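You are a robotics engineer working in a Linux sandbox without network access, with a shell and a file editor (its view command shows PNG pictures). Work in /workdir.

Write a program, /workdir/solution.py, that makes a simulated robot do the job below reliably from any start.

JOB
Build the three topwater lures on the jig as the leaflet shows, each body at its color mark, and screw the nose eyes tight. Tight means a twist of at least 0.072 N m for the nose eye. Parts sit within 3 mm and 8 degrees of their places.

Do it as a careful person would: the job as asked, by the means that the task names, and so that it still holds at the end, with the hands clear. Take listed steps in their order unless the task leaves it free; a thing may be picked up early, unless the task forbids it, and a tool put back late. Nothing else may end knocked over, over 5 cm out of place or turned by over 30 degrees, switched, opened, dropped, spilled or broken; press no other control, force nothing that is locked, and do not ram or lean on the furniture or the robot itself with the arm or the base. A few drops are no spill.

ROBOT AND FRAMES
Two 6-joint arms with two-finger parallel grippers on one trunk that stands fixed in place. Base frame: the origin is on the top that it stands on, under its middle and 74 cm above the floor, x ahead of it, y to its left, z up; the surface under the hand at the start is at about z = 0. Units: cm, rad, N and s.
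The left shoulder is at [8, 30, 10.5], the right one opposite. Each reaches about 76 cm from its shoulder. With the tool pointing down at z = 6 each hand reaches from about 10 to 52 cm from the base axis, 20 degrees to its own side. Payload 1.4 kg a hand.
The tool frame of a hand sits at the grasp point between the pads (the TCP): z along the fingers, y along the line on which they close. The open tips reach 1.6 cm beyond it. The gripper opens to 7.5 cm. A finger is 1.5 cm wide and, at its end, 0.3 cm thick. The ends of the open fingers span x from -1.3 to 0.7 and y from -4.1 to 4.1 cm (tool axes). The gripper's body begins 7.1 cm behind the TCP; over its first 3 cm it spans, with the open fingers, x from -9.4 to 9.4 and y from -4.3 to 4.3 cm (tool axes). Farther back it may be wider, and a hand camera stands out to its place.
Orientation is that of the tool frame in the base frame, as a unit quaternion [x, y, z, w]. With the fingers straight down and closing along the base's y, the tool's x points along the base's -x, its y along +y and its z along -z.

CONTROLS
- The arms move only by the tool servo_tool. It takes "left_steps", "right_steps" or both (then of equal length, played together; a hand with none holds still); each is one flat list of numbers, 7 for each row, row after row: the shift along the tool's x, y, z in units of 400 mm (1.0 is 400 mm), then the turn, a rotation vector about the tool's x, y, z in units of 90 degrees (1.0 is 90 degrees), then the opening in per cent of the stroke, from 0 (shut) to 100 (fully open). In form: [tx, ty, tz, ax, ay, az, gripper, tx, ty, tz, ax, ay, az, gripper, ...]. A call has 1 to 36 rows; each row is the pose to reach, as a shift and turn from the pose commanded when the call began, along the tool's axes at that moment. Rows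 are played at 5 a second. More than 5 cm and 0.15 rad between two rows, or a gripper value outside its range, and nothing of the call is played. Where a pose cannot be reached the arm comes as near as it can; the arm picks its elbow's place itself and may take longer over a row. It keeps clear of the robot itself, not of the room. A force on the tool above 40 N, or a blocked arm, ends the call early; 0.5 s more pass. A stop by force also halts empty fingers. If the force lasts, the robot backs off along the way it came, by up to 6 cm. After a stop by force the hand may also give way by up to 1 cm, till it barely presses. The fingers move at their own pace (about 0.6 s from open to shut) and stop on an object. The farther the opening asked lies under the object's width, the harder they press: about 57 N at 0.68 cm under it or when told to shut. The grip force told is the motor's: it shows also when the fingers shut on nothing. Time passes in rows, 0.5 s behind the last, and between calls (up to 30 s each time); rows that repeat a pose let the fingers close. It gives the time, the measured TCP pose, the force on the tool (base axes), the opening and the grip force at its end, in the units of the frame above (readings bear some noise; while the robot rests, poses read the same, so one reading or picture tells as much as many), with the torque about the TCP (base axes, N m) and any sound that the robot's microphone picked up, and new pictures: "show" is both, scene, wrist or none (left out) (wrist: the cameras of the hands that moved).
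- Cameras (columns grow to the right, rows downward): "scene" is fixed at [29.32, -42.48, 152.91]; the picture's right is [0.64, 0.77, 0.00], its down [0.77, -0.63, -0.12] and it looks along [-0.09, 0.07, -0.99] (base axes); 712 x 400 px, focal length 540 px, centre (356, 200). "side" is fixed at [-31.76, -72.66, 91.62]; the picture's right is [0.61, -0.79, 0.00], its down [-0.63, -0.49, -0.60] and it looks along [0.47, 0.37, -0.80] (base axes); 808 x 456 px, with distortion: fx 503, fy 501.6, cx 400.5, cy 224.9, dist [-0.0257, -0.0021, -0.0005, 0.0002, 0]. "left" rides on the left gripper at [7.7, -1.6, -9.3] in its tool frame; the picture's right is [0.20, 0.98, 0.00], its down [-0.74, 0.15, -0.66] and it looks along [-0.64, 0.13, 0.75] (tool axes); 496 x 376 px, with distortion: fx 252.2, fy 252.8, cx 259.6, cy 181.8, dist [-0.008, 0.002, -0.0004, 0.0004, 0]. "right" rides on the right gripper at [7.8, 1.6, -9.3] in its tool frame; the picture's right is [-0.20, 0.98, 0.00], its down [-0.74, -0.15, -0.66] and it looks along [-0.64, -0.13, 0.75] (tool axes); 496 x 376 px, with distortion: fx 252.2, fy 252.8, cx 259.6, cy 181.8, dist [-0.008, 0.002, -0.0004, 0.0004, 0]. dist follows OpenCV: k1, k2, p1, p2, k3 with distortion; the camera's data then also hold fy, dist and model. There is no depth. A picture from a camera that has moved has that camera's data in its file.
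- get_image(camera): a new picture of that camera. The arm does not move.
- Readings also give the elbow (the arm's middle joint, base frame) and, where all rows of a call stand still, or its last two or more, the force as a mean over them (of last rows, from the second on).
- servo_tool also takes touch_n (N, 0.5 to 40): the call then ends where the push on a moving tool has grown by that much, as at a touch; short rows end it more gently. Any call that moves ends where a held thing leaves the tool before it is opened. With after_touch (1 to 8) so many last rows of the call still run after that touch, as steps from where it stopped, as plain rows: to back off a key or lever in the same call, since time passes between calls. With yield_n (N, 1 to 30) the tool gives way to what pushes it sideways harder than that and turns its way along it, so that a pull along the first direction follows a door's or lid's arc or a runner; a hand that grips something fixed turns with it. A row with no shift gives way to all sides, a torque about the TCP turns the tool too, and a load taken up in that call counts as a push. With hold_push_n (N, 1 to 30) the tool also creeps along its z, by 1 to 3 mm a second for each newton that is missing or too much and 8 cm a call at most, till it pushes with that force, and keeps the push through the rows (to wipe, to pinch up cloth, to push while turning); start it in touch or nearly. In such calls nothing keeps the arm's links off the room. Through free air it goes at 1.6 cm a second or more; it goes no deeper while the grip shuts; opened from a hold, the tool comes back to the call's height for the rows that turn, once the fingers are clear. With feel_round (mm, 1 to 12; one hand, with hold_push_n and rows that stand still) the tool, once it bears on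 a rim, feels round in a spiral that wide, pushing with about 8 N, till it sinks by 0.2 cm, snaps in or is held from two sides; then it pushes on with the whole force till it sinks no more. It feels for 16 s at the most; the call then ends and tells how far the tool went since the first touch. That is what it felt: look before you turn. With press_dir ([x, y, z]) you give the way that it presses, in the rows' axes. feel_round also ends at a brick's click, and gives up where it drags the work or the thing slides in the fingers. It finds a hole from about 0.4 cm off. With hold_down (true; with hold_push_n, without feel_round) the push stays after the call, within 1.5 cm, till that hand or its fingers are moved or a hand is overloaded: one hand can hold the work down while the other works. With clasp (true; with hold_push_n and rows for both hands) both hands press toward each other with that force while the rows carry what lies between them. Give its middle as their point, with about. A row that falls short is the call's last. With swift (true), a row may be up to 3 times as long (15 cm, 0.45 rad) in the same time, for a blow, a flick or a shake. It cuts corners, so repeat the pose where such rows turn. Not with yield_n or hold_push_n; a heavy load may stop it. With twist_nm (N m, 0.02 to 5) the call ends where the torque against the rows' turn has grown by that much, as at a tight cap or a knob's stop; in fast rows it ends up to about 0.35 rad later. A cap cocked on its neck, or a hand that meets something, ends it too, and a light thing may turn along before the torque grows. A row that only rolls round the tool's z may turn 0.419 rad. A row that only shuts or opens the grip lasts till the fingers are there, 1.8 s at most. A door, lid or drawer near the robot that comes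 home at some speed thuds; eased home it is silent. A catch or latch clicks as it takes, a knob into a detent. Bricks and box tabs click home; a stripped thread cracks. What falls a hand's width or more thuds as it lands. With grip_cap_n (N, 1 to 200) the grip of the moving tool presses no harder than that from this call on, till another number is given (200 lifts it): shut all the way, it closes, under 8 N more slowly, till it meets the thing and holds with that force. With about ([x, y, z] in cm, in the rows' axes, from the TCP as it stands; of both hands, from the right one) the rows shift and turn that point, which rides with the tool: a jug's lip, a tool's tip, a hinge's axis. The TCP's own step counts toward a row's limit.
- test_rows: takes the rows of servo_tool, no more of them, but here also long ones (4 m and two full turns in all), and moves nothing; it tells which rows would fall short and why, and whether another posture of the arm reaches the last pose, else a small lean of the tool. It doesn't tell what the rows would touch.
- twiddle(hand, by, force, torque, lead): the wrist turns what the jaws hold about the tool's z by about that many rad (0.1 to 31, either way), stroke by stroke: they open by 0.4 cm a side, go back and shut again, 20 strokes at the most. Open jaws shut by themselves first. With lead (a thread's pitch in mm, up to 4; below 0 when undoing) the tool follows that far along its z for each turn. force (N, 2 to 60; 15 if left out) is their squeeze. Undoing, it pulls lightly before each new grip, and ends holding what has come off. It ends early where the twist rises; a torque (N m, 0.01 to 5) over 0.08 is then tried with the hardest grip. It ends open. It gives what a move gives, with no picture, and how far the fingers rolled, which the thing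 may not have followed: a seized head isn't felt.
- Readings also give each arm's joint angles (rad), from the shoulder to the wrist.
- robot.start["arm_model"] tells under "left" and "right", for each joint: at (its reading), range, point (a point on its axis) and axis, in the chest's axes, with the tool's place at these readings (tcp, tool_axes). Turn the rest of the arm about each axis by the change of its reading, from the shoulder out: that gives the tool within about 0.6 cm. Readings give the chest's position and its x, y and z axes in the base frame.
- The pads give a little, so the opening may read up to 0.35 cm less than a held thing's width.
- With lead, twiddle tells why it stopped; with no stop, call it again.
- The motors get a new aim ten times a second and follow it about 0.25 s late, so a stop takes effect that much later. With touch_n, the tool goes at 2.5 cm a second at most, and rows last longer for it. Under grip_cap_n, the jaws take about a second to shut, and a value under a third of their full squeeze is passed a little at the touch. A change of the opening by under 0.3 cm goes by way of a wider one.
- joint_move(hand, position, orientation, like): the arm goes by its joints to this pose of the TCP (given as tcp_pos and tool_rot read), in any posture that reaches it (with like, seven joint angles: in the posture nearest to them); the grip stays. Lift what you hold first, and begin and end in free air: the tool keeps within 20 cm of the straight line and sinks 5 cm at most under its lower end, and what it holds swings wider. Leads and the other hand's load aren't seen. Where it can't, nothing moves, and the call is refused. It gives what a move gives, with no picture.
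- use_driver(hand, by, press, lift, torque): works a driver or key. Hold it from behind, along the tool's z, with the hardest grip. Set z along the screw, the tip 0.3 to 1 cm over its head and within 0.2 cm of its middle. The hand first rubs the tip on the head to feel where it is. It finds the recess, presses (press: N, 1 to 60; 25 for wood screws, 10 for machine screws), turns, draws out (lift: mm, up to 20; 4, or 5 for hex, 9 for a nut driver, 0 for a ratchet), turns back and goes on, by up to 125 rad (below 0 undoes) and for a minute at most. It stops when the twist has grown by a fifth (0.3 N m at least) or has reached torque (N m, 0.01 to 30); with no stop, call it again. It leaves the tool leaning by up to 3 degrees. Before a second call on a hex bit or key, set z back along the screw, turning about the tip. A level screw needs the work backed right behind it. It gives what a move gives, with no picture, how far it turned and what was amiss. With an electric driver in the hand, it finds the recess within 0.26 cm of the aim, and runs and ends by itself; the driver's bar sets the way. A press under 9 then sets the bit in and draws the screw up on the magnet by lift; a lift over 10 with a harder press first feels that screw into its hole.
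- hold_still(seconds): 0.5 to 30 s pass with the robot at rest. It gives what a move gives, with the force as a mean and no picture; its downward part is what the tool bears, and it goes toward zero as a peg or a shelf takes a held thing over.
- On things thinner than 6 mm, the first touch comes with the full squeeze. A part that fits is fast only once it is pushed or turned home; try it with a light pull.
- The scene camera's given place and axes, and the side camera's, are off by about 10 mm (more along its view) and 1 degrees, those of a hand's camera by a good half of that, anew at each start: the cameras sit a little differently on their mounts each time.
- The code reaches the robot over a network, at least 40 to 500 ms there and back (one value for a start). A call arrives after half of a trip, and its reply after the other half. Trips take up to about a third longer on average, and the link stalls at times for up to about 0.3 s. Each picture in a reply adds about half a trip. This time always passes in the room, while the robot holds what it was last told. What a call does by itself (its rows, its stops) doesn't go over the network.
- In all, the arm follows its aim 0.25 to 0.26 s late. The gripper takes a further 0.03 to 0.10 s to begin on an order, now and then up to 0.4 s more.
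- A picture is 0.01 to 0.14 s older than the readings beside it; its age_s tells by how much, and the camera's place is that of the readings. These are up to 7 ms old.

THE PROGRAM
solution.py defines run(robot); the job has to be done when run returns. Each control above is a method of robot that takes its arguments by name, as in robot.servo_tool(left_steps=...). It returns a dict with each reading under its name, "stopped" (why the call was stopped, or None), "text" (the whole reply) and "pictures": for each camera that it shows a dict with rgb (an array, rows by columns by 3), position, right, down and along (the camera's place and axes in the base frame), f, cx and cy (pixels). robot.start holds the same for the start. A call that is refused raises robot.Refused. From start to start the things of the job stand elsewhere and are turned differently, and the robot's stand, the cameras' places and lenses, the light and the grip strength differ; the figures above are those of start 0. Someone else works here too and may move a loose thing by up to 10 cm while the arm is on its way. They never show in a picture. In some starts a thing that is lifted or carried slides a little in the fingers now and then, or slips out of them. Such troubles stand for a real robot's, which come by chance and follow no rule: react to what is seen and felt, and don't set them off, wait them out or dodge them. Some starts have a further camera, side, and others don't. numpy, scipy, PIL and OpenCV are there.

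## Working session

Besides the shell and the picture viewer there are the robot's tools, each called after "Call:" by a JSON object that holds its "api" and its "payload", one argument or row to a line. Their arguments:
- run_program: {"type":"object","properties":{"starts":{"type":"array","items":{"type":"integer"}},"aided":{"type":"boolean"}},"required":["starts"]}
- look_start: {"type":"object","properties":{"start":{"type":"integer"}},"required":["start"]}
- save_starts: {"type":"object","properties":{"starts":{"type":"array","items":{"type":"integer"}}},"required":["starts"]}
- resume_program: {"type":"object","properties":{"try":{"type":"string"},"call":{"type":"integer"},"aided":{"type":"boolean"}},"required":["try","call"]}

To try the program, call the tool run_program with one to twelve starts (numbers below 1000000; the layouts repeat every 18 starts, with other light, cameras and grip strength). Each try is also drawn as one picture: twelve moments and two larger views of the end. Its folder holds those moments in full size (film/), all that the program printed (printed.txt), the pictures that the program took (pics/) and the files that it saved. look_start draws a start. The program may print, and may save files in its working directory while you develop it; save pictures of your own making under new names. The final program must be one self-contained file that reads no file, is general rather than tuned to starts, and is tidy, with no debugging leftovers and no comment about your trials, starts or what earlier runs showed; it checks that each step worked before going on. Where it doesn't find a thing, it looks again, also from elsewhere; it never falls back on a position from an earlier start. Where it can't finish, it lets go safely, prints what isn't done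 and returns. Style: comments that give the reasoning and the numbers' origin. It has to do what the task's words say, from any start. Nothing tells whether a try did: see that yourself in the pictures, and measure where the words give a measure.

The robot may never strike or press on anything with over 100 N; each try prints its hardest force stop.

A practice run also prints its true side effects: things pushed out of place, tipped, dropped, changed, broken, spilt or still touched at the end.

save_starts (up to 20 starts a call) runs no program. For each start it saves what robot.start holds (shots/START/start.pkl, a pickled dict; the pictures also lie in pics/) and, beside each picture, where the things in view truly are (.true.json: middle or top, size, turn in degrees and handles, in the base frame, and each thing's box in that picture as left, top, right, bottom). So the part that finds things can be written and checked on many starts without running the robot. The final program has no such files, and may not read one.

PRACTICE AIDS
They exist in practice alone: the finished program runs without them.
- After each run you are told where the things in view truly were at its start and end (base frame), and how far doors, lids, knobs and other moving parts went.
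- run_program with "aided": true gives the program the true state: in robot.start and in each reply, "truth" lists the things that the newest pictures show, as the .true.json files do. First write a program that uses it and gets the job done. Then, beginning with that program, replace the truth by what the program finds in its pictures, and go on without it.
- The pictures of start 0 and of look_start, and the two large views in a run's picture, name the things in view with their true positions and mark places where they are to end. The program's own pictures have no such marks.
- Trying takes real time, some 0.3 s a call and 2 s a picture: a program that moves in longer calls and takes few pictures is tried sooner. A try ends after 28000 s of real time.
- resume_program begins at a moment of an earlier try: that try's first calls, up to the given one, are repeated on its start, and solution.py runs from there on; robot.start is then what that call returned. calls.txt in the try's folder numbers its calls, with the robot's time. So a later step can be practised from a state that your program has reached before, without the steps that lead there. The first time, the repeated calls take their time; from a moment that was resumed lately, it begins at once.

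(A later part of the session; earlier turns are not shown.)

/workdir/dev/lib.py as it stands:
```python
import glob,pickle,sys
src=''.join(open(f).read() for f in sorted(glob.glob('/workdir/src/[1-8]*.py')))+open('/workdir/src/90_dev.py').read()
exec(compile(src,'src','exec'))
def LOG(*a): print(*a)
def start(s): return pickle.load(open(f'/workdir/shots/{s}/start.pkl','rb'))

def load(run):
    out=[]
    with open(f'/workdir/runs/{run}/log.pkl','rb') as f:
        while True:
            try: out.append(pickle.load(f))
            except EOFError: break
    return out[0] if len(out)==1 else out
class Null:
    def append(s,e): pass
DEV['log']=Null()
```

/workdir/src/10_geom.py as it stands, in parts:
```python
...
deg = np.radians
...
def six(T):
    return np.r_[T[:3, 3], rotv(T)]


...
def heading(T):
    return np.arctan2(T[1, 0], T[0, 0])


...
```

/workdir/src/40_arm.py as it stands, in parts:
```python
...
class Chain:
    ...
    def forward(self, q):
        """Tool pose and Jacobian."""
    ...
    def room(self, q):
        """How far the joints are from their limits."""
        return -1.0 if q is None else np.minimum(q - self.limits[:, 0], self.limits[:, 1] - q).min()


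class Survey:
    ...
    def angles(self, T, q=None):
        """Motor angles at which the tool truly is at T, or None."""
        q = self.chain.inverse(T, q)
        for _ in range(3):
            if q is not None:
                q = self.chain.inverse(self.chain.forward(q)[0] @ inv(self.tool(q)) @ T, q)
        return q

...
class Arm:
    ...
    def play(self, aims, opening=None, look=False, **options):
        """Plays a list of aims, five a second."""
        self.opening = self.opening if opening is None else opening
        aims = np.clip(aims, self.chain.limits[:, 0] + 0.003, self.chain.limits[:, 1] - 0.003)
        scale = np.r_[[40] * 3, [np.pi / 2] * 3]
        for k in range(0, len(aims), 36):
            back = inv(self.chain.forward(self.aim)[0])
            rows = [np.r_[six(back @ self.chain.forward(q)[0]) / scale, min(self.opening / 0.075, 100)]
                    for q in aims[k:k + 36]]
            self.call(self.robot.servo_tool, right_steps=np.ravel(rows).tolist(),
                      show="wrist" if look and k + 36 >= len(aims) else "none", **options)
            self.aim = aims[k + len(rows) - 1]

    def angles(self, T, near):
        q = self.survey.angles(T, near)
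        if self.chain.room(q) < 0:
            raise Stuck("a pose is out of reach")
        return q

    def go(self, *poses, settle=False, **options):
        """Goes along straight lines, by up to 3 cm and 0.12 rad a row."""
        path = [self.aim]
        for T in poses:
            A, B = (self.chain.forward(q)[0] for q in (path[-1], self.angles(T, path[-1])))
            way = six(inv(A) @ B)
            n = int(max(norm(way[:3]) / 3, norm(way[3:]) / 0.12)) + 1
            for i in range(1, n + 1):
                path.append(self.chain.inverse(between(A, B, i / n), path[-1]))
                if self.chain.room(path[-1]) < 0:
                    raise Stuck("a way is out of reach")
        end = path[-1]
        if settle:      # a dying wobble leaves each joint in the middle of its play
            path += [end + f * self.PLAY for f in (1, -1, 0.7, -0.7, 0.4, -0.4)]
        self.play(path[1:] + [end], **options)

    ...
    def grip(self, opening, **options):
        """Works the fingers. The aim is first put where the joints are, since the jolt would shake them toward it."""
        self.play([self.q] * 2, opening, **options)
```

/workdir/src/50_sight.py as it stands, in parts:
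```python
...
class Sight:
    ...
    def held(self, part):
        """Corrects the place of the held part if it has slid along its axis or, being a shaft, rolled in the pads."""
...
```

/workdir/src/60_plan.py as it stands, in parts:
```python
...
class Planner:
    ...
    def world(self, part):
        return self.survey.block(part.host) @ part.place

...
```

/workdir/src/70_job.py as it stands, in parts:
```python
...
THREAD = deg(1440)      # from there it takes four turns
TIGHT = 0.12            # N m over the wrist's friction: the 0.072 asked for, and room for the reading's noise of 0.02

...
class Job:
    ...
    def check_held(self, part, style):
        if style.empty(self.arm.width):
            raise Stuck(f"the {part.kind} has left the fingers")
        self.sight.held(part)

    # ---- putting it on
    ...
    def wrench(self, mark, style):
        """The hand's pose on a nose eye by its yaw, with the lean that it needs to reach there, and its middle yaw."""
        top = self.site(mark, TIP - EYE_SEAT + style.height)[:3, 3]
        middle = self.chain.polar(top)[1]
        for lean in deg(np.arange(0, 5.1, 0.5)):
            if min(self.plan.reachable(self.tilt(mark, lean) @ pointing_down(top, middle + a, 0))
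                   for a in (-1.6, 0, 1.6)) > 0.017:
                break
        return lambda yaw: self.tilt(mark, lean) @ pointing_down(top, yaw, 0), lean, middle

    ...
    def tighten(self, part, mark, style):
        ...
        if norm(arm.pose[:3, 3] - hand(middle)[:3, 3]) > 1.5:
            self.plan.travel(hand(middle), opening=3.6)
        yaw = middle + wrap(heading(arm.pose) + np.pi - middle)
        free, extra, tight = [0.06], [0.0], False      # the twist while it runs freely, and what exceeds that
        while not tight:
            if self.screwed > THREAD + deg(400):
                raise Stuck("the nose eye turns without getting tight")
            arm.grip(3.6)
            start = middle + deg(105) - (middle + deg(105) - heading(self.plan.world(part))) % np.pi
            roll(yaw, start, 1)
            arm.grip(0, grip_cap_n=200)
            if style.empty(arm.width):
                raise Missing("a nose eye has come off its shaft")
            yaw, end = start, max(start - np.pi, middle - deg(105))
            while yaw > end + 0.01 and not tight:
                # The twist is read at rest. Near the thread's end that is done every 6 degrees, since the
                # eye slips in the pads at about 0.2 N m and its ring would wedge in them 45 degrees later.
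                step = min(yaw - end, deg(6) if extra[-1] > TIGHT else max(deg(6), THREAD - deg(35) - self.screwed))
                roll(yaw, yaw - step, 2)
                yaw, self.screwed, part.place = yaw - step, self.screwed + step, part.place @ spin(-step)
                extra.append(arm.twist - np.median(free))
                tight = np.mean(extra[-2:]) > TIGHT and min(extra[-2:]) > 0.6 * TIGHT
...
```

```bash
cd /workdir
python3 - <<'E'
def sub(f,a,b):
    s=open(f).read(); assert s.count(a)==1,(f,a,s.count(a)); open(f,'w').write(s.replace(a,b))
A='src/40_arm.py';J='src/70_job.py'
sub(A,'''        """Plays a list of aims, five a second."""
        self.opening = self.opening if opening is None else opening
''','''        """Plays a list of aims, five a second, with one opening for all or one for each."""
        openings = np.broadcast_to(self.opening if opening is None else opening, len(aims))
        self.opening = openings[-1]
''')
sub(A,'''            rows = [np.r_[six(back @ self.chain.forward(q)[0]) / scale, min(self.opening / 0.075, 100)]
                    for q in aims[k:k + 36]]''','''            rows = [np.r_[six(back @ self.chain.forward(q)[0]) / scale, min(width / 0.075, 100)]
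                    for q, width in zip(aims[k:k + 36], openings[k:])]''')
sub(A,'''        """Works the fingers. The aim is first put where the joints are, since the jolt would shake them toward it."""
        self.play([self.q] * 2, opening, **options)''','''        """Works the fingers. The aim is first put where the joints are, since the jolt would shake them toward it.

        That takes a row of its own: only a row that does nothing else waits for the fingers.
        """
        self.play([self.q] * 3, [self.opening, opening, opening], **options)''')
sub(A,'''        q = self.survey.angles(T, near)
        if self.chain.room(q) < 0:''','''        q = self.survey.angles(T, near)
        if self.chain.room(q) < -0.015:     # within a joint's play of its limit it comes near enough''')
sub(A,'''                if self.chain.room(path[-1]) < 0:''','''                if self.chain.room(path[-1]) < -0.015:''')
sub(J,'''                   for a in (-1.6, 0, 1.6)) > 0.017:''','''                   for a in np.linspace(-SWING, SWING, 5)) > 0.015:''')
sub(J,'''            start = middle + deg(105) - (middle + deg(105) - heading(self.plan.world(part))) % np.pi''','''            start = middle + SWING - (middle + SWING - heading(self.plan.world(part))) % np.pi''')
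sub(J,'''middle - deg(105))''','''middle - SWING)''')
sub(J,'''TIGHT = 0.12 ''','''SWING = deg(105)        # the wrist rolls 118 degrees either way
TIGHT = 0.12 ''')
sub(J,'''        self.sight.held(part)
''','''        if part.kind != "body":     # it widens upward and so cannot slide down; its stripes would mislead the fit
            self.sight.held(part)
''')
E
dev/py dev/mock.py 45 2>&1 | tail -8 || true; ls shots | tr '\n' ' '; head -c 1500 runs/019_start44/calls.txt; ls runs/019_start44
```

```text
                   ~^^
  File "/workdir/dev/mock.py", line 9, in __init__
    r.start=start(s);r.ch=Chain(r.start);r.q=np.array(r.start['right_joint angles'])[Chain.MOVING];r.a=r.q;r.w=7.5;r.t=0;r.n=0
            ~~~~~^^^
  File "/workdir/dev/lib.py", line 5, in start
    def start(s): return pickle.load(open(f'/workdir/shots/{s}/start.pkl','rb'))
                                     ~~~~^^^^^^^^^^^^^^^^^^^^^^^^^^^^^^^^^^^^^^
FileNotFoundError: [Errno 2] No such file or directory: '/workdir/shots/45/start.pkl'
0 1 10 11 12 13 14 15 16 17 18 19 2 20 21 22 23 24 25 26 27 28 29 3 30 31 32 33 34 35 36 37 4 5 6 7 8 9 1 18.4 s joint_move
2 21.3 s servo_tool
3 26.3 s servo_tool
4 33.9 s servo_tool
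5 36.8 s servo_tool
6 37.6 s joint_move
7 41.3 s servo_tool
8 44.4 s servo_tool
9 45.6 s servo_tool
10 46.6 s servo_tool
11 47.5 s servo_tool
12 48.3 s servo_tool
13 49.1 s servo_tool
14 50.2 s servo_tool
15 51.3 s servo_tool
16 55.5 s servo_tool
17 58.4 s servo_tool
18 59.9 s servo_tool
19 60.9 s servo_tool
20 61.8 s servo_tool
21 62.6 s servo_tool
22 63.6 s servo_tool
23 65.6 s servo_tool
24 70.9 s servo_tool
25 73.7 s servo_tool
26 75.0 s servo_tool
27 75.9 s servo_tool
28 76.9 s servo_tool
29 77.9 s servo_tool
30 78.9 s servo_tool
31 79.8 s servo_tool
32 80.6 s servo_tool
33 81.5 s servo_tool
34 82.3 s servo_tool
35 83.3 s servo_tool
36 84.8 s servo_tool
37 86.0 s servo_tool
38 89.3 s servo_tool
39 90.1 s joint_move
40 94.9 s servo_tool
41 97.8 s servo_tool
42 99.0 s servo_tool
43 99.9 s servo_tool
44 100.7 s servo_tool
45 101.5 s servo_tool
46 102.5 s servo_tool
47 103.6 s servo_tool
48 108.3 s servo_tool
49 111.2 s servo_tool
50 112.5 s servo_tool
51 113.3 s servo_tool
52 114.1 s servo_tool
53 115.3 s servo_tool
54 116.3 s servo_tool
55 120.9 s servo_tool
56 123.9 s servo_tool
57 125.0 s servo_tool
58 125.8 s servo_tool
59 126.6 s servo_tool
60 127.5 s servo_tool
61 128.3 s servo_tool
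62 129.5 s servo_tool
63 131.5 s servo_tool
64 137.8 s servo_tool
65 140.4 s servo_tool
66 141.7 s servo_tool
67 142.5 s servo_tool
68 143.3 s servo_tool
69 144.2 s servo_tool
70 145.2 s servo_tool
71 146.7 s scalls.txt
film
film.png
log.pkl
log.txt
pics
printed.txt
solution.py
```

```bash
cd /workdir; dev/py dev/mock.py 9 2>&1 | tail -7
```

```text
started [90.844  0.   ] [-0.034  0.042 13.512] 0.07
back 0.27
started [87.795  2.5  ] [-0.15  -0.47  13.489] 0.07
back 0.27
started [87.386  3.5  ] [ 0.151 -0.673 13.479] 0.07
back 0.27
9 calls 465 t 1017.2000000000019
```

View /workdir/runs/019_start47/film.png

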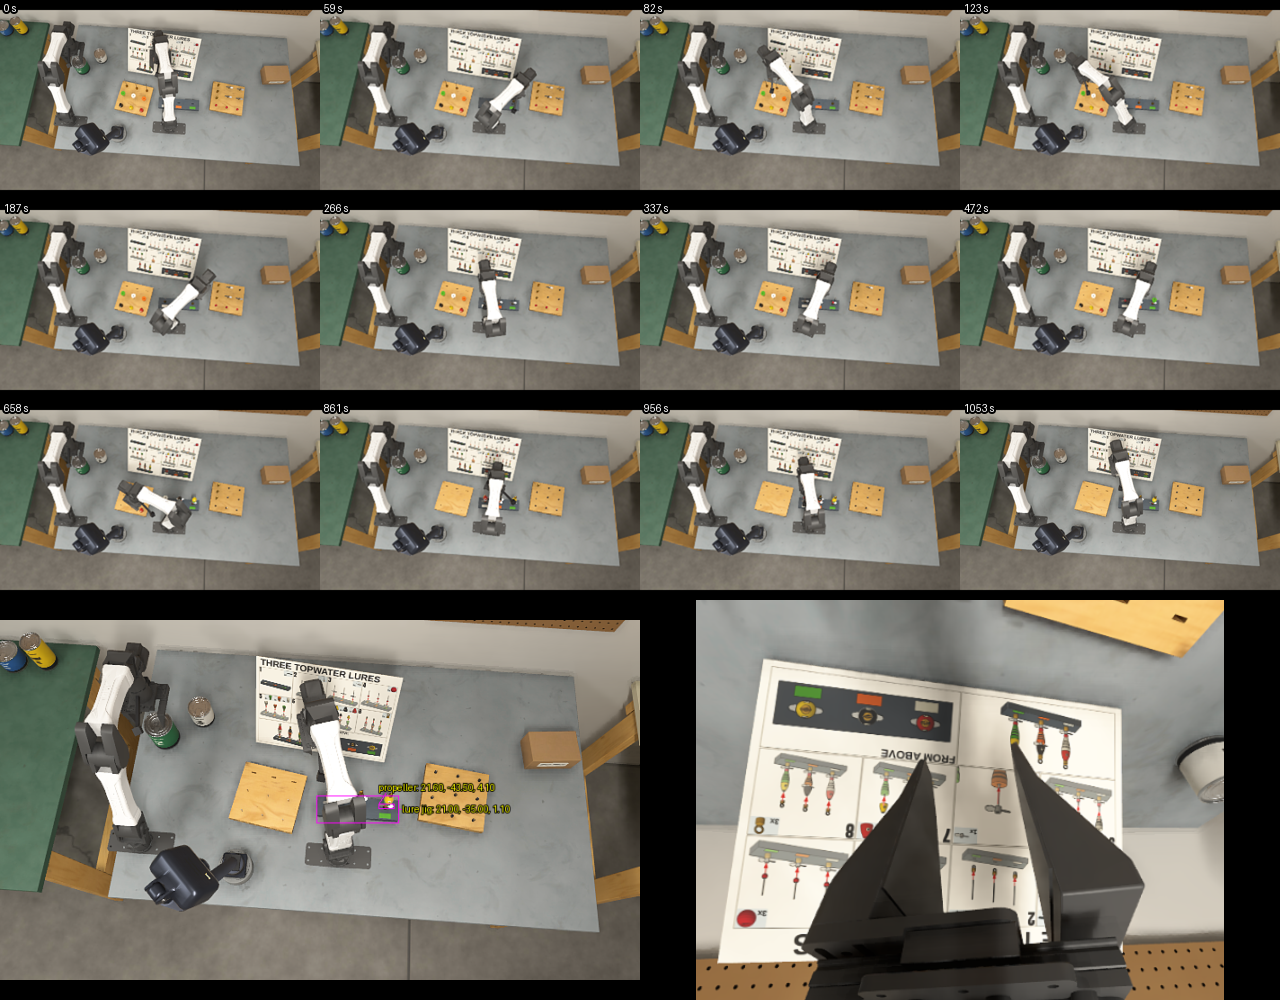

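```bash
cd /workdir; ls; wc -l src/*; cat dev/build.sh
```

```text
dev
pics
runs
shots
solution.py
src
start0
   79 src/10_geom.py
  221 src/20_models.py
  125 src/30_vision.py
   42 src/35_scene.py
  253 src/40_arm.py
   99 src/50_sight.py
  137 src/60_plan.py
  478 src/70_job.py
   53 src/90_dev.py
 1487 total
#!/bin/bash
# dev/build.sh exp  -> solution.py = src + dev tail
cd /workdir; cat src/[1-8]*.py src/90_dev.py dev/$1.py > solution.py; python3 -c "import ast;ast.parse(open('solution.py').read())"
```

```bash
cd /workdir; cat src/70_job.py
```

```text
# ---------------------------------------------------------------- the job

JIG_TOP = BLOCKS["jig"][2]
TIP = JIG_TOP + SHAFT_LENGTH

# The leaflet's steps 2 to 8: kind of part, its colour if it matters, and the mark that it goes to.
MARKS = ("green", "orange", "white")
STEPS = ([("shaft", None, m) for m in MARKS] + [("propeller", None, m) for m in MARKS] +
         [("bead", None, m) for m in MARKS] + [("body", m, m) for m in MARKS] + [("propeller", None, "orange")] +
         [("head", c, m) for c, m in zip(("yellow", "black", "red"), MARKS)] + [("eye", None, m) for m in MARKS])

AHEAD = deg(2)          # tightening turns a lure clockwise by about this much
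EYE_SEAT = 0.4          # a nose eye slides this far over the tip before its thread begins
THREAD = deg(1440)      # from there it takes four turns
SWING = deg(105)        # the wrist rolls 118 degrees either way
TIGHT = 0.12            # N m over the wrist's friction: the 0.072 asked for, and room for the reading's noise of 0.02


class Style:
    """How a kind of part is held.

    height: of the TCP over the part's foot. width: what the fingers read when they hold it. sides: the
    hand's yaws to the part, in degrees. lift: how far it is drawn straight up off its pin. travel: the
    heights over the goal that the hand must be able to take.
    """

    def __init__(self, part):
        self.height, self.width, self.opening = dict(
            shaft=(6.2, 0.2, 2.4), propeller=(1.05, 1.02, 2.6), bead=(1.05, 1.25, 2.8),
            body=(part.height - 1.3, 2.35, 4.2), head=(1.85, 2.4, 4.2), eye=(1.65, 1.17, 2.8))[part.kind]
        self.pitches, self.sides = (10, 15, 20, 25, 30, 35, 40, 45, 50), np.arange(0, 180, 10)
        self.lift, self.travel = 3.5, (1.5, -2.5)
        if part.kind == "shaft":
            self.lift, self.travel = 8.0, (0, 8.0)
        if part.kind == "propeller":    # by the hub, with the blades along the pads
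            self.sides = (0,)
        if part.kind == "head":         # it has eight faces, and the pads would roll it off a corner
            self.sides = (22.5, 67.5, 112.5, 157.5)
        if part.kind == "eye":          # nearly upright for screwing, with the ring along the pads
            self.pitches, self.sides, self.lift, self.travel = (0, 3, 6, 10), (0, 10, 20, 160, 170), 2.0, (0.4, -1)

    def fits(self, width):
        """Whether the fingers have shut on the right thing; an empty pedestal reads 0.84."""
        return abs(width - self.width) < max(0.09, 0.11 * self.width)

    def empty(self, width):
        return width < 0.45 * self.width


class Search:
    """Chooses where to poke next: a belief about the unseen offset of a hole, thinned by each miss.

    spread: how far the offset may be off. window: how near a poke must come to get in.
    """

    def __init__(self, spread, window):
        self.window = np.array(window)
        axes = [np.arange(-8, 9) * s / 2 for s in spread]
        self.grid = np.stack(np.meshgrid(*axes, indexing="ij"), -1)
        self.belief = (1 + ((self.grid / spread) ** 2).sum(-1) / 3) ** -3.0     # with long tails
        self.blur = 1.4 * self.window / spread

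    def best(self):
        chance = gaussian_filter(self.belief, self.blur, mode="constant")
        return self.grid[np.unravel_index(chance.argmax(), chance.shape)]

    def missed(self, at):
        self.belief *= 1 - 0.9 * np.exp(-(((self.grid - at) / self.window) ** 4).sum(-1))


class Job:
    def __init__(self, robot):
        self.robot = robot
        self.parts = stock()
        self.arm = Arm(robot)
        self.survey, self.chain = self.arm.survey, self.arm.chain
        self.sight, self.plan = Sight(self.arm, self.parts), Planner(self.arm, self.parts)
        self.stacks = {mark: [] for mark in SLOTS}      # what is on the jig, from below
        self.above = {}         # where the fixed camera shows each block
        self.bias = None        # by how much that is off, once the hand camera has told
        self.turn = 0.0         # of the held part about its axis, at which it is to be put on
        self.screwed = 0.0      # how far the present nose eye has been turned

    # ---- finding the blocks

    def guess(self, name, picture):
        """Places a block roughly by the fixed camera, whose told pose puts the table some cm off."""
        others = [place for other, place in self.above.items() if other != name]
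        last = self.above.get(name) if self.used(name) else None

        def allowed(x, y, yaw):
            free = np.all([np.isfinite(x)] + [np.hypot(x - p[0], y - p[1]) > 12 for p in others], 0)
            if last is None:
                return free
            # A board with few parts left looks alike from all sides; it is only ever pushed a little way.
            return free & (np.hypot(x - last[0], y - last[1]) < 15) & (abs(wrap(yaw - last[2])) < 0.8)

        self.above[name] = find_from_above(picture, name, self.parts, allowed)
        self.expect(name)

    def used(self, name):
        return any(part.board == name != part.host for part in self.parts)

    def expect(self, name):
        if self.bias is None:
            self.survey.reset(name, self.above[name], [1.7, 1.7, 0.04])
        else:
            self.survey.reset(name, self.above[name] + self.bias, [1.0, 1.0, 0.04])

    def view(self, name, aside=0.0):
        """Looks at a whole block with the hand camera, from 7 cm short of it. Tells whether it is there."""
        self.expect(name)
        r, bearing = self.chain.polar(self.survey.block(name)[:3, 3])
        self.plan.travel(self.plan.at(np.clip(r - 7, 16, 45), bearing, self.plan.cruise(), bearing + aside), look=True)
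        if not self.sight.block(name):
            return False
        if self.bias is None:
            self.bias = (self.survey.x[Survey.BLOCK[name]] - self.above[name]) * [1, 1, 0]
        return True

    def locate(self, name):
        """Finds a block anew: the arm swings out of the fixed camera's way, to one side and then to another."""
        bearing = self.chain.polar(self.survey.block(name)[:3, 3])[1]
        for park, aside in zip(sorted((-1.3, 0.0, 0.9), key=lambda b: -abs(b - bearing)), (0.0, 0.4, -0.4)):
            self.plan.travel(self.plan.at(20, park, self.plan.cruise(), park))
            self.guess(name, Picture(self.robot.get_image(camera="scene")["pictures"]["scene"]))
            if self.view(name, aside):
                return
        raise Stuck(f"the {NAMES[name]} is not found")

    def survey_table(self):
        arm, picture = self.arm, Picture(self.robot.start["pictures"]["scene"])
        for name in ("tall", "small", "jig"):       # the easiest to tell first
            self.guess(name, picture)
        r, bearing = self.chain.polar(arm.pose[:3, 3])
        calibrated = self.sight.calibrate()
        arm.jump(self.plan.at(r - 3, bearing, 17, bearing))
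        for swing in (-0.4, 0.4, -0.8):             # other backgrounds for the fingers, if need be
            if not calibrated:
                self.plan.travel(self.plan.at(24, bearing + swing, 17, bearing + swing), look=True)
                calibrated = self.sight.calibrate()
        if not calibrated:
            raise Stuck("the hand camera does not make out the fingers")
        for name in ("jig", "small", "tall"):
            if not self.view(name):
                self.locate(name)

    def see(self, name):
        """Fits a block in the newest picture; the boards are loose and may have slid a little."""
        if not (self.sight.block(name, 0.02) or self.sight.block(name, 0.5)):
            raise Moved(name)

    def inspect(self, part):
        """Looks for a part that was not seen in its place from three other sides."""
        r, bearing = self.chain.polar(self.plan.world(part)[:3, 3])
        for aside in (0.0, 0.5, -0.5):
            self.plan.travel(self.plan.at(max(r - 5, 15), bearing, self.plan.cruise(), bearing + aside), look=True)
            self.see(part.host)
            if self.sight.standing(part):
                return
        raise Missing(f"a {part.kind} is not where it should be on the {NAMES[part.host]}")

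    # ---- taking a part

    def take(self, part, mark, style):
        arm, board = self.arm, part.board
        grip, self.turn = self.plan.grasp(part, self.site(mark, JIG_TOP if part.kind == "shaft" else TIP), style)

        def tool(z):
            return shift(z=z) @ self.plan.world(part) @ grip

        # The open fingers pass down beside a shaft; other parts are looked at from just above.
        hover = 1.0 if part.kind == "shaft" else min(part.height - style.height + 2.3, style.lift)

        def approach():
            high = self.plan.lifted(tool(hover), tool(hover + (8 if part.kind == "shaft" else 4))[2, 3])
            self.plan.travel(high, opening=style.opening, look=True)
            self.see(board)
            arm.go(tool(hover), settle=True, look=True)
            self.see(board)

        approach()
        if not self.sight.standing(part):
            self.inspect(part)
            approach()
        arm.creep(tool(0.3), step=0.8)
        arm.creep(tool(0))
        arm.fine(tool(0), (0, 0, 0), 0.1)
        arm.grip(0, grip_cap_n=25, look=True)       # firm, yet a wrong move makes the part slide instead of bend
        if not style.fits(arm.width):
            raise Stuck(f"the fingers shut to {arm.width} cm, not on the {part.kind}")
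        self.sight.block(board, 0.12)               # an off-centre grip drags the board along
        LOG("grip error", (inv(tool(0)) @ arm.pose)[:3, 3])  # DEV
        if abs(arm.pose[2, 3] - tool(0)[2, 3]) > (0.2 if part.kind == "eye" else 0.4):
            raise Stuck(f"the {part.kind} is gripped too high or too low")
        part.place, part.host = inv(arm.pose) @ self.plan.world(part), "hand"
        part.place[:3, 3] -= part.place[1, 3] * np.eye(3)[1]        # the pads centre it
        HELD(self, part, "gripped")  # DEV
        arm.creep(shift(z=2.0) @ arm.pose, step=0.6)

    def check_held(self, part, style):
        if style.empty(self.arm.width):
            raise Stuck(f"the {part.kind} has left the fingers")
        if part.kind != "body":     # it widens upward and so cannot slide down; its stripes would mislead the fit
            self.sight.held(part)

    # ---- putting it on

    def site(self, mark, z):
        return self.survey.block("jig") @ shift(*SLOTS[mark], z)

    def seat(self, mark):
        """Height at which the next part comes to rest on a mark's stack."""
        return JIG_TOP + sum(part.shape.height for part in self.stacks[mark])

    def tool(self, part, mark, z, offset=(0, 0), more=0.0):
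        """Tool pose that has the held part upright with its foot at height z over a mark's slot."""
        return self.site(mark, z) @ shift(*offset) @ spin(self.turn + more) @ inv(part.place)

    def foot(self, part, mark):
        """Where the held part's foot is, from the slot of a mark."""
        return (inv(self.site(mark, 0)) @ self.arm.pose @ part.place)[:3, 3]

    def leave(self, part, mark, z, turn, style):
        part.host, part.place = "jig", shift(*SLOTS[mark], z) @ spin(turn)
        self.arm.grip(style.opening, look=True)

    def insert(self, part, mark, style):
        """Stands a shaft in its slot, which takes the tail eye only within about 0.6 mm and 6 degrees."""
        arm = self.arm

        def tool(z, off=(0, 0, 0)):
            return self.tool(part, mark, JIG_TOP + z, off[:2], off[2])

        self.plan.travel(tool(5), look=True)
        self.see("jig")
        self.check_held(part, style)
        HELD(self, part, "carried")  # DEV
        arm.go(tool(TAIL + 0.7), settle=True, look=True)
        self.see("jig")
        # Sliding or twisting it on the jig would roll the thin rod in the fingers, so it is only poked straight down.
        search = Search([0.07, 0.07, deg(4)], [0.09, 0.055, deg(5.5)])
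        for attempt in range(24):
            off = search.best()
            if attempt % 4 == 0:
                self.check_held(part, style)
            arm.creep(tool(TAIL + 0.25, off))
            arm.fine(tool(TAIL + 0.2, off), part.place[:3, 3], 0.06)
            arm.creep(tool(TAIL - 0.4, off), look=attempt % 4 == 3)
            foot = self.foot(part, mark)
            LOG("poke", off, foot)  # DEV
            if foot[2] < JIG_TOP + TAIL - 0.25:
                arm.creep(tool(-0.3, off), look=True)
                self.check_held(part, style)
                LOG("home", self.foot(part, mark))  # DEV
                HELD(self, part, "low")  # DEV
                if self.foot(part, mark)[2] < JIG_TOP + 0.5:
                    return self.leave(part, mark, JIG_TOP, self.turn, style)
            search.missed(np.r_[foot[:2], off[2]])
        raise Stuck("the shaft does not enter its slot")

    def find_tip(self, part, mark, depth):
        """Lets the held part down over the shaft's tip till its foot is depth below it. Returns the offset used.

        The bores are countersunk and the shaft tilts toward them, so about 1.5 mm off still gets in.
        """
        arm, search = self.arm, Search([0.11, 0.11], [0.11, 0.11])
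        for _ in range(10):
            off = search.best()
            arm.creep(self.tool(part, mark, TIP + 0.55, off))
            arm.creep(self.tool(part, mark, TIP + 0.3, off))
            arm.fine(self.tool(part, mark, TIP + 0.3, off), part.place[:3, 3], 0.07, 4)
            feet = []
            for z in TIP - np.arange(0.05, depth + 0.35, 0.26):
                arm.creep(self.tool(part, mark, z, off))
                feet.append(self.foot(part, mark))
                LOG("  down", round(z, 2), off, feet[-1])  # DEV
                if feet[-1][2] < TIP - depth:
                    return off
                if feet[-1][2] > z + 0.33:      # it bears on the tip; more push would tip it in the pads
                    break
            search.missed(feet[0][:2])          # after the first touch the shaft leans along
        raise Stuck(f"the {part.kind} does not go onto the shaft")

    def thread(self, part, mark, style):
        """Puts a part on a shaft."""
        arm = self.arm
        self.plan.travel(self.tool(part, mark, TIP + style.travel[0]), settle=part.kind != "eye", look=True)
        self.see("jig")
        self.check_held(part, style)
        HELD(self, part, "carried")  # DEV
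        if part.kind == "eye":
            return self.start_thread(part, mark, style)
        off = self.find_tip(part, mark, 0.6)

        def tool(z, more):
            return self.tool(part, mark, z, (0, 0), more)

        # Blades and painted eyes are turned as the leaflet's top view shows them, once the shaft guides the part.
        obstacles = self.plan.obstacles(skip=self.stacks[mark])
        more, low = 0.0, TIP - 2.0
        if part.kind in ("propeller", "head"):
            for option in sorted(wrap(AHEAD - self.turn, np.pi) + np.array([-np.pi, 0, np.pi]), key=abs):
                if all(self.plan.margin(tool(low - 1, option * f), style.opening, obstacles) > 0.3 for f in (0.5, 1)):
                    more = option
                    break
        # It is led down till the fingertips near the stack or the tip the gripper's body, and slides the rest.
        lowest = max(self.seat(mark) + max(0.1, FINGERTIP + 0.25 - style.height), TIP - 6.0 - style.height)
        for z in np.linspace(low, lowest, 12):
            if self.plan.margin(tool(z, more), style.opening, obstacles) < 0.6:
                break
            low = z
        LOG("turn", np.degrees([self.turn, more]), low, self.seat(mark))  # DEV
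        middle = max(low, TIP - 3.0)
        arm.creep(tool(middle, 0), step=0.7)
        if more:
            arm.trace([tool(middle, a) for a in np.linspace(0, more, int(abs(more) / 0.1) + 2)])
        arm.creep(tool(low, more), step=1.0)
        arm.fine(tool(low, more), part.place[:3, 3], 0.12, 2)       # a tilted shaft would flick it on springing back
        if self.foot(part, mark)[2] > low + 0.6:
            raise Stuck(f"the {part.kind} binds on the shaft")
        self.leave(part, mark, self.seat(mark), self.turn + more, style)

    # ---- screwing

    def tilt(self, mark, lean):
        """Motion that tilts a lure about its foot toward the robot; its slot allows some 5 degrees."""
        foot = self.site(mark, JIG_TOP)[:3, 3]
        bearing = self.chain.polar(foot)[1]
        return pose(rotm(lean * np.array([np.sin(bearing), -np.cos(bearing), 0])), foot) @ shift(*-foot)

    def wrench(self, mark, style):
        """The hand's pose on a nose eye by its yaw, with the lean that it needs to reach there, and its middle yaw."""
        top = self.site(mark, TIP - EYE_SEAT + style.height)[:3, 3]
        middle = self.chain.polar(top)[1]
        for lean in deg(np.arange(0, 5.1, 0.5)):
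            if min(self.plan.reachable(self.tilt(mark, lean) @ pointing_down(top, middle + a, 0))
                   for a in np.linspace(-SWING, SWING, 5)) > 0.015:
                break
        return lambda yaw: self.tilt(mark, lean) @ pointing_down(top, yaw, 0), lean, middle

    def start_thread(self, part, mark, style):
        """Sets a nose eye on the tip and turns it clockwise under some 3 N, so that the thread takes."""
        arm = self.arm
        off = self.find_tip(part, mark, EYE_SEAT - 0.12)
        _, lean, middle = self.wrench(mark, style)
        sweep = np.pi / 2 + wrap(heading(arm.pose) + np.pi - middle)
        arm.trace([self.tilt(mark, f * lean) @ self.tool(part, mark, TIP - EYE_SEAT - 0.3, off, -f * sweep)
                   for f in np.linspace(0, 1, int(sweep / 0.12) + 2)])
        LOG("started", np.degrees([sweep, lean]), self.foot(part, mark), arm.twist)  # DEV
        self.screwed = sweep
        self.leave(part, mark, TIP - EYE_SEAT, self.turn - sweep, style)

    def tighten(self, part, mark, style):
        """Turns a nose eye in half turns, so that each new grip finds its ring along the pads, till it is tight."""
        arm = self.arm
        hand, _, middle = self.wrench(mark, style)

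        def roll(a, b, still=0):
            arm.trace([hand(yaw) for yaw in np.linspace(a, b, int(abs(b - a) / 0.25) + 2)[1:]] + [hand(b)] * still, swift=True)

        if norm(arm.pose[:3, 3] - hand(middle)[:3, 3]) > 1.5:
            self.plan.travel(hand(middle), opening=3.6)
        yaw = middle + wrap(heading(arm.pose) + np.pi - middle)
        free, extra, tight = [0.06], [0.0], False      # the twist while it runs freely, and what exceeds that
        while not tight:
            if self.screwed > THREAD + deg(400):
                raise Stuck("the nose eye turns without getting tight")
            arm.grip(3.6)
            start = middle + SWING - (middle + SWING - heading(self.plan.world(part))) % np.pi
            roll(yaw, start, 1)
            arm.grip(0, grip_cap_n=200)
            if style.empty(arm.width):
                raise Missing("a nose eye has come off its shaft")
            yaw, end = start, max(start - np.pi, middle - SWING)
            while yaw > end + 0.01 and not tight:
                # The twist is read at rest. Near the thread's end that is done every 6 degrees, since the
                # eye slips in the pads at about 0.2 N m and its ring would wedge in them 45 degrees later.
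                step = min(yaw - end, deg(6) if extra[-1] > TIGHT else max(deg(6), THREAD - deg(35) - self.screwed))
                roll(yaw, yaw - step, 2)
                yaw, self.screwed, part.place = yaw - step, self.screwed + step, part.place @ spin(-step)
                extra.append(arm.twist - np.median(free))
                tight = np.mean(extra[-2:]) > TIGHT and min(extra[-2:]) > 0.6 * TIGHT
                LOG("stroke", round(np.degrees(self.screwed)), arm.width, arm.twist, (arm.aim - arm.q)[5].round(3), (inv(self.site(mark, 0)) @ arm.pose)[:3, 3])  # DEV
                if step > deg(45):
                    free.append(arm.twist)
        # The lure has been twisted to the end of its slot's play; 8 degrees unwind the wrist and set it straight.
        roll(yaw, yaw + deg(8))
        LOG("back", arm.twist)  # DEV
        arm.grip(3.6, look=True)
        if self.screwed < THREAD - deg(200):
            raise Stuck("the nose eye jams before the end of its thread")

    # ---- the steps

    def choose(self, kind, colour, mark):
        """The nearest free part. Far propellers take a pitched hand, so they go to the marks that have room for it."""
        def distance(T):
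            return self.chain.polar(T[:3, 3])[0]

        free = [p for p in self.parts if p.kind == kind and p.host == p.board and colour in (None, p.tint)]
        roomy = distance(self.site(mark, 0)) > min(distance(self.site(m, 0)) for m in MARKS)
        return (max if kind == "propeller" and roomy else min)(free, key=lambda p: distance(self.plan.world(p)))

    def recover(self, part, mark, style, trouble):
        """Brings the hand and what is known up to date after a mishap, so that the step can be tried again."""
        LOG("RECOVER", repr(trouble))  # DEV
        if part.host == "hand" and style.empty(self.arm.width):
            # It may have slid down the shaft or back onto its pin; the next look there tells.
            if norm(self.foot(part, mark)[:2]) < 1:
                part.host, part.place = "jig", shift(*SLOTS[mark], self.seat(mark)) @ spin(self.turn)
            else:
                part.host, part.place = part.board, part.home
        if part.host != "hand":
            self.arm.grip(style.opening, look=True)
        if isinstance(trouble, Moved):
            self.locate(trouble.args[0])

    def step(self, kind, colour, mark):
        part = self.choose(kind, colour, mark)
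        style, trouble, self.screwed = Style(part), None, 0.0
        self.arm.aim_known = False      # the rounding of some twenty calls' rows has added up in the aim
        for _ in range(6):
            try:
                if trouble:
                    self.recover(part, mark, style, trouble)
                if part.host == part.board:
                    self.take(part, mark, style)
                if part.host == "hand":
                    (self.insert if kind == "shaft" else self.thread)(part, mark, style)
                if kind == "eye":
                    self.tighten(part, mark, style)
                else:
                    self.sight.block("jig")
                    if not self.sight.standing(part):
                        self.inspect(part)
                self.stacks[mark].append(part)
                return
            except Missing:
                raise
            except Stuck as mishap:
                trouble = mishap
        raise trouble

    def let_go(self):
        """Sets a part that is still held back on its pin, and takes the hand out of the way."""
        for part in self.parts:
            if part.host == "hand":
                def tool(z):
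                    return shift(z=z) @ self.survey.block(part.board) @ part.home @ inv(part.place)

                self.plan.travel(tool(Style(part).lift), settle=True, look=True)
                self.sight.block(part.board, 0.1)
                self.arm.creep(tool(0.1))
                part.host, part.place = part.board, part.home
        self.arm.grip(4.2)
        self.plan.travel(self.plan.at(26, 0.3, 22, 0.3))


def run(robot):
    job, todo = Job(robot), list(STEPS)
    try:
        job.survey_table()
        while todo:
            LOG("STEP", todo[0], DEV["t"])  # DEV
            job.step(*todo[0])
            del todo[0]
    except Stuck as trouble:
        LOG("GAVE UP", trouble)  # DEV
        print(f"Stopped: {trouble}. Not done: " + ", ".join(f"{kind} at {mark}" for kind, _, mark in todo))
    try:
        job.let_go()
    except Stuck as trouble:
        job.arm.opening = 4.2
        LOG("NO RETREAT", trouble)  # DEV
        print(f"The hand could not be taken clear: {trouble}")
```

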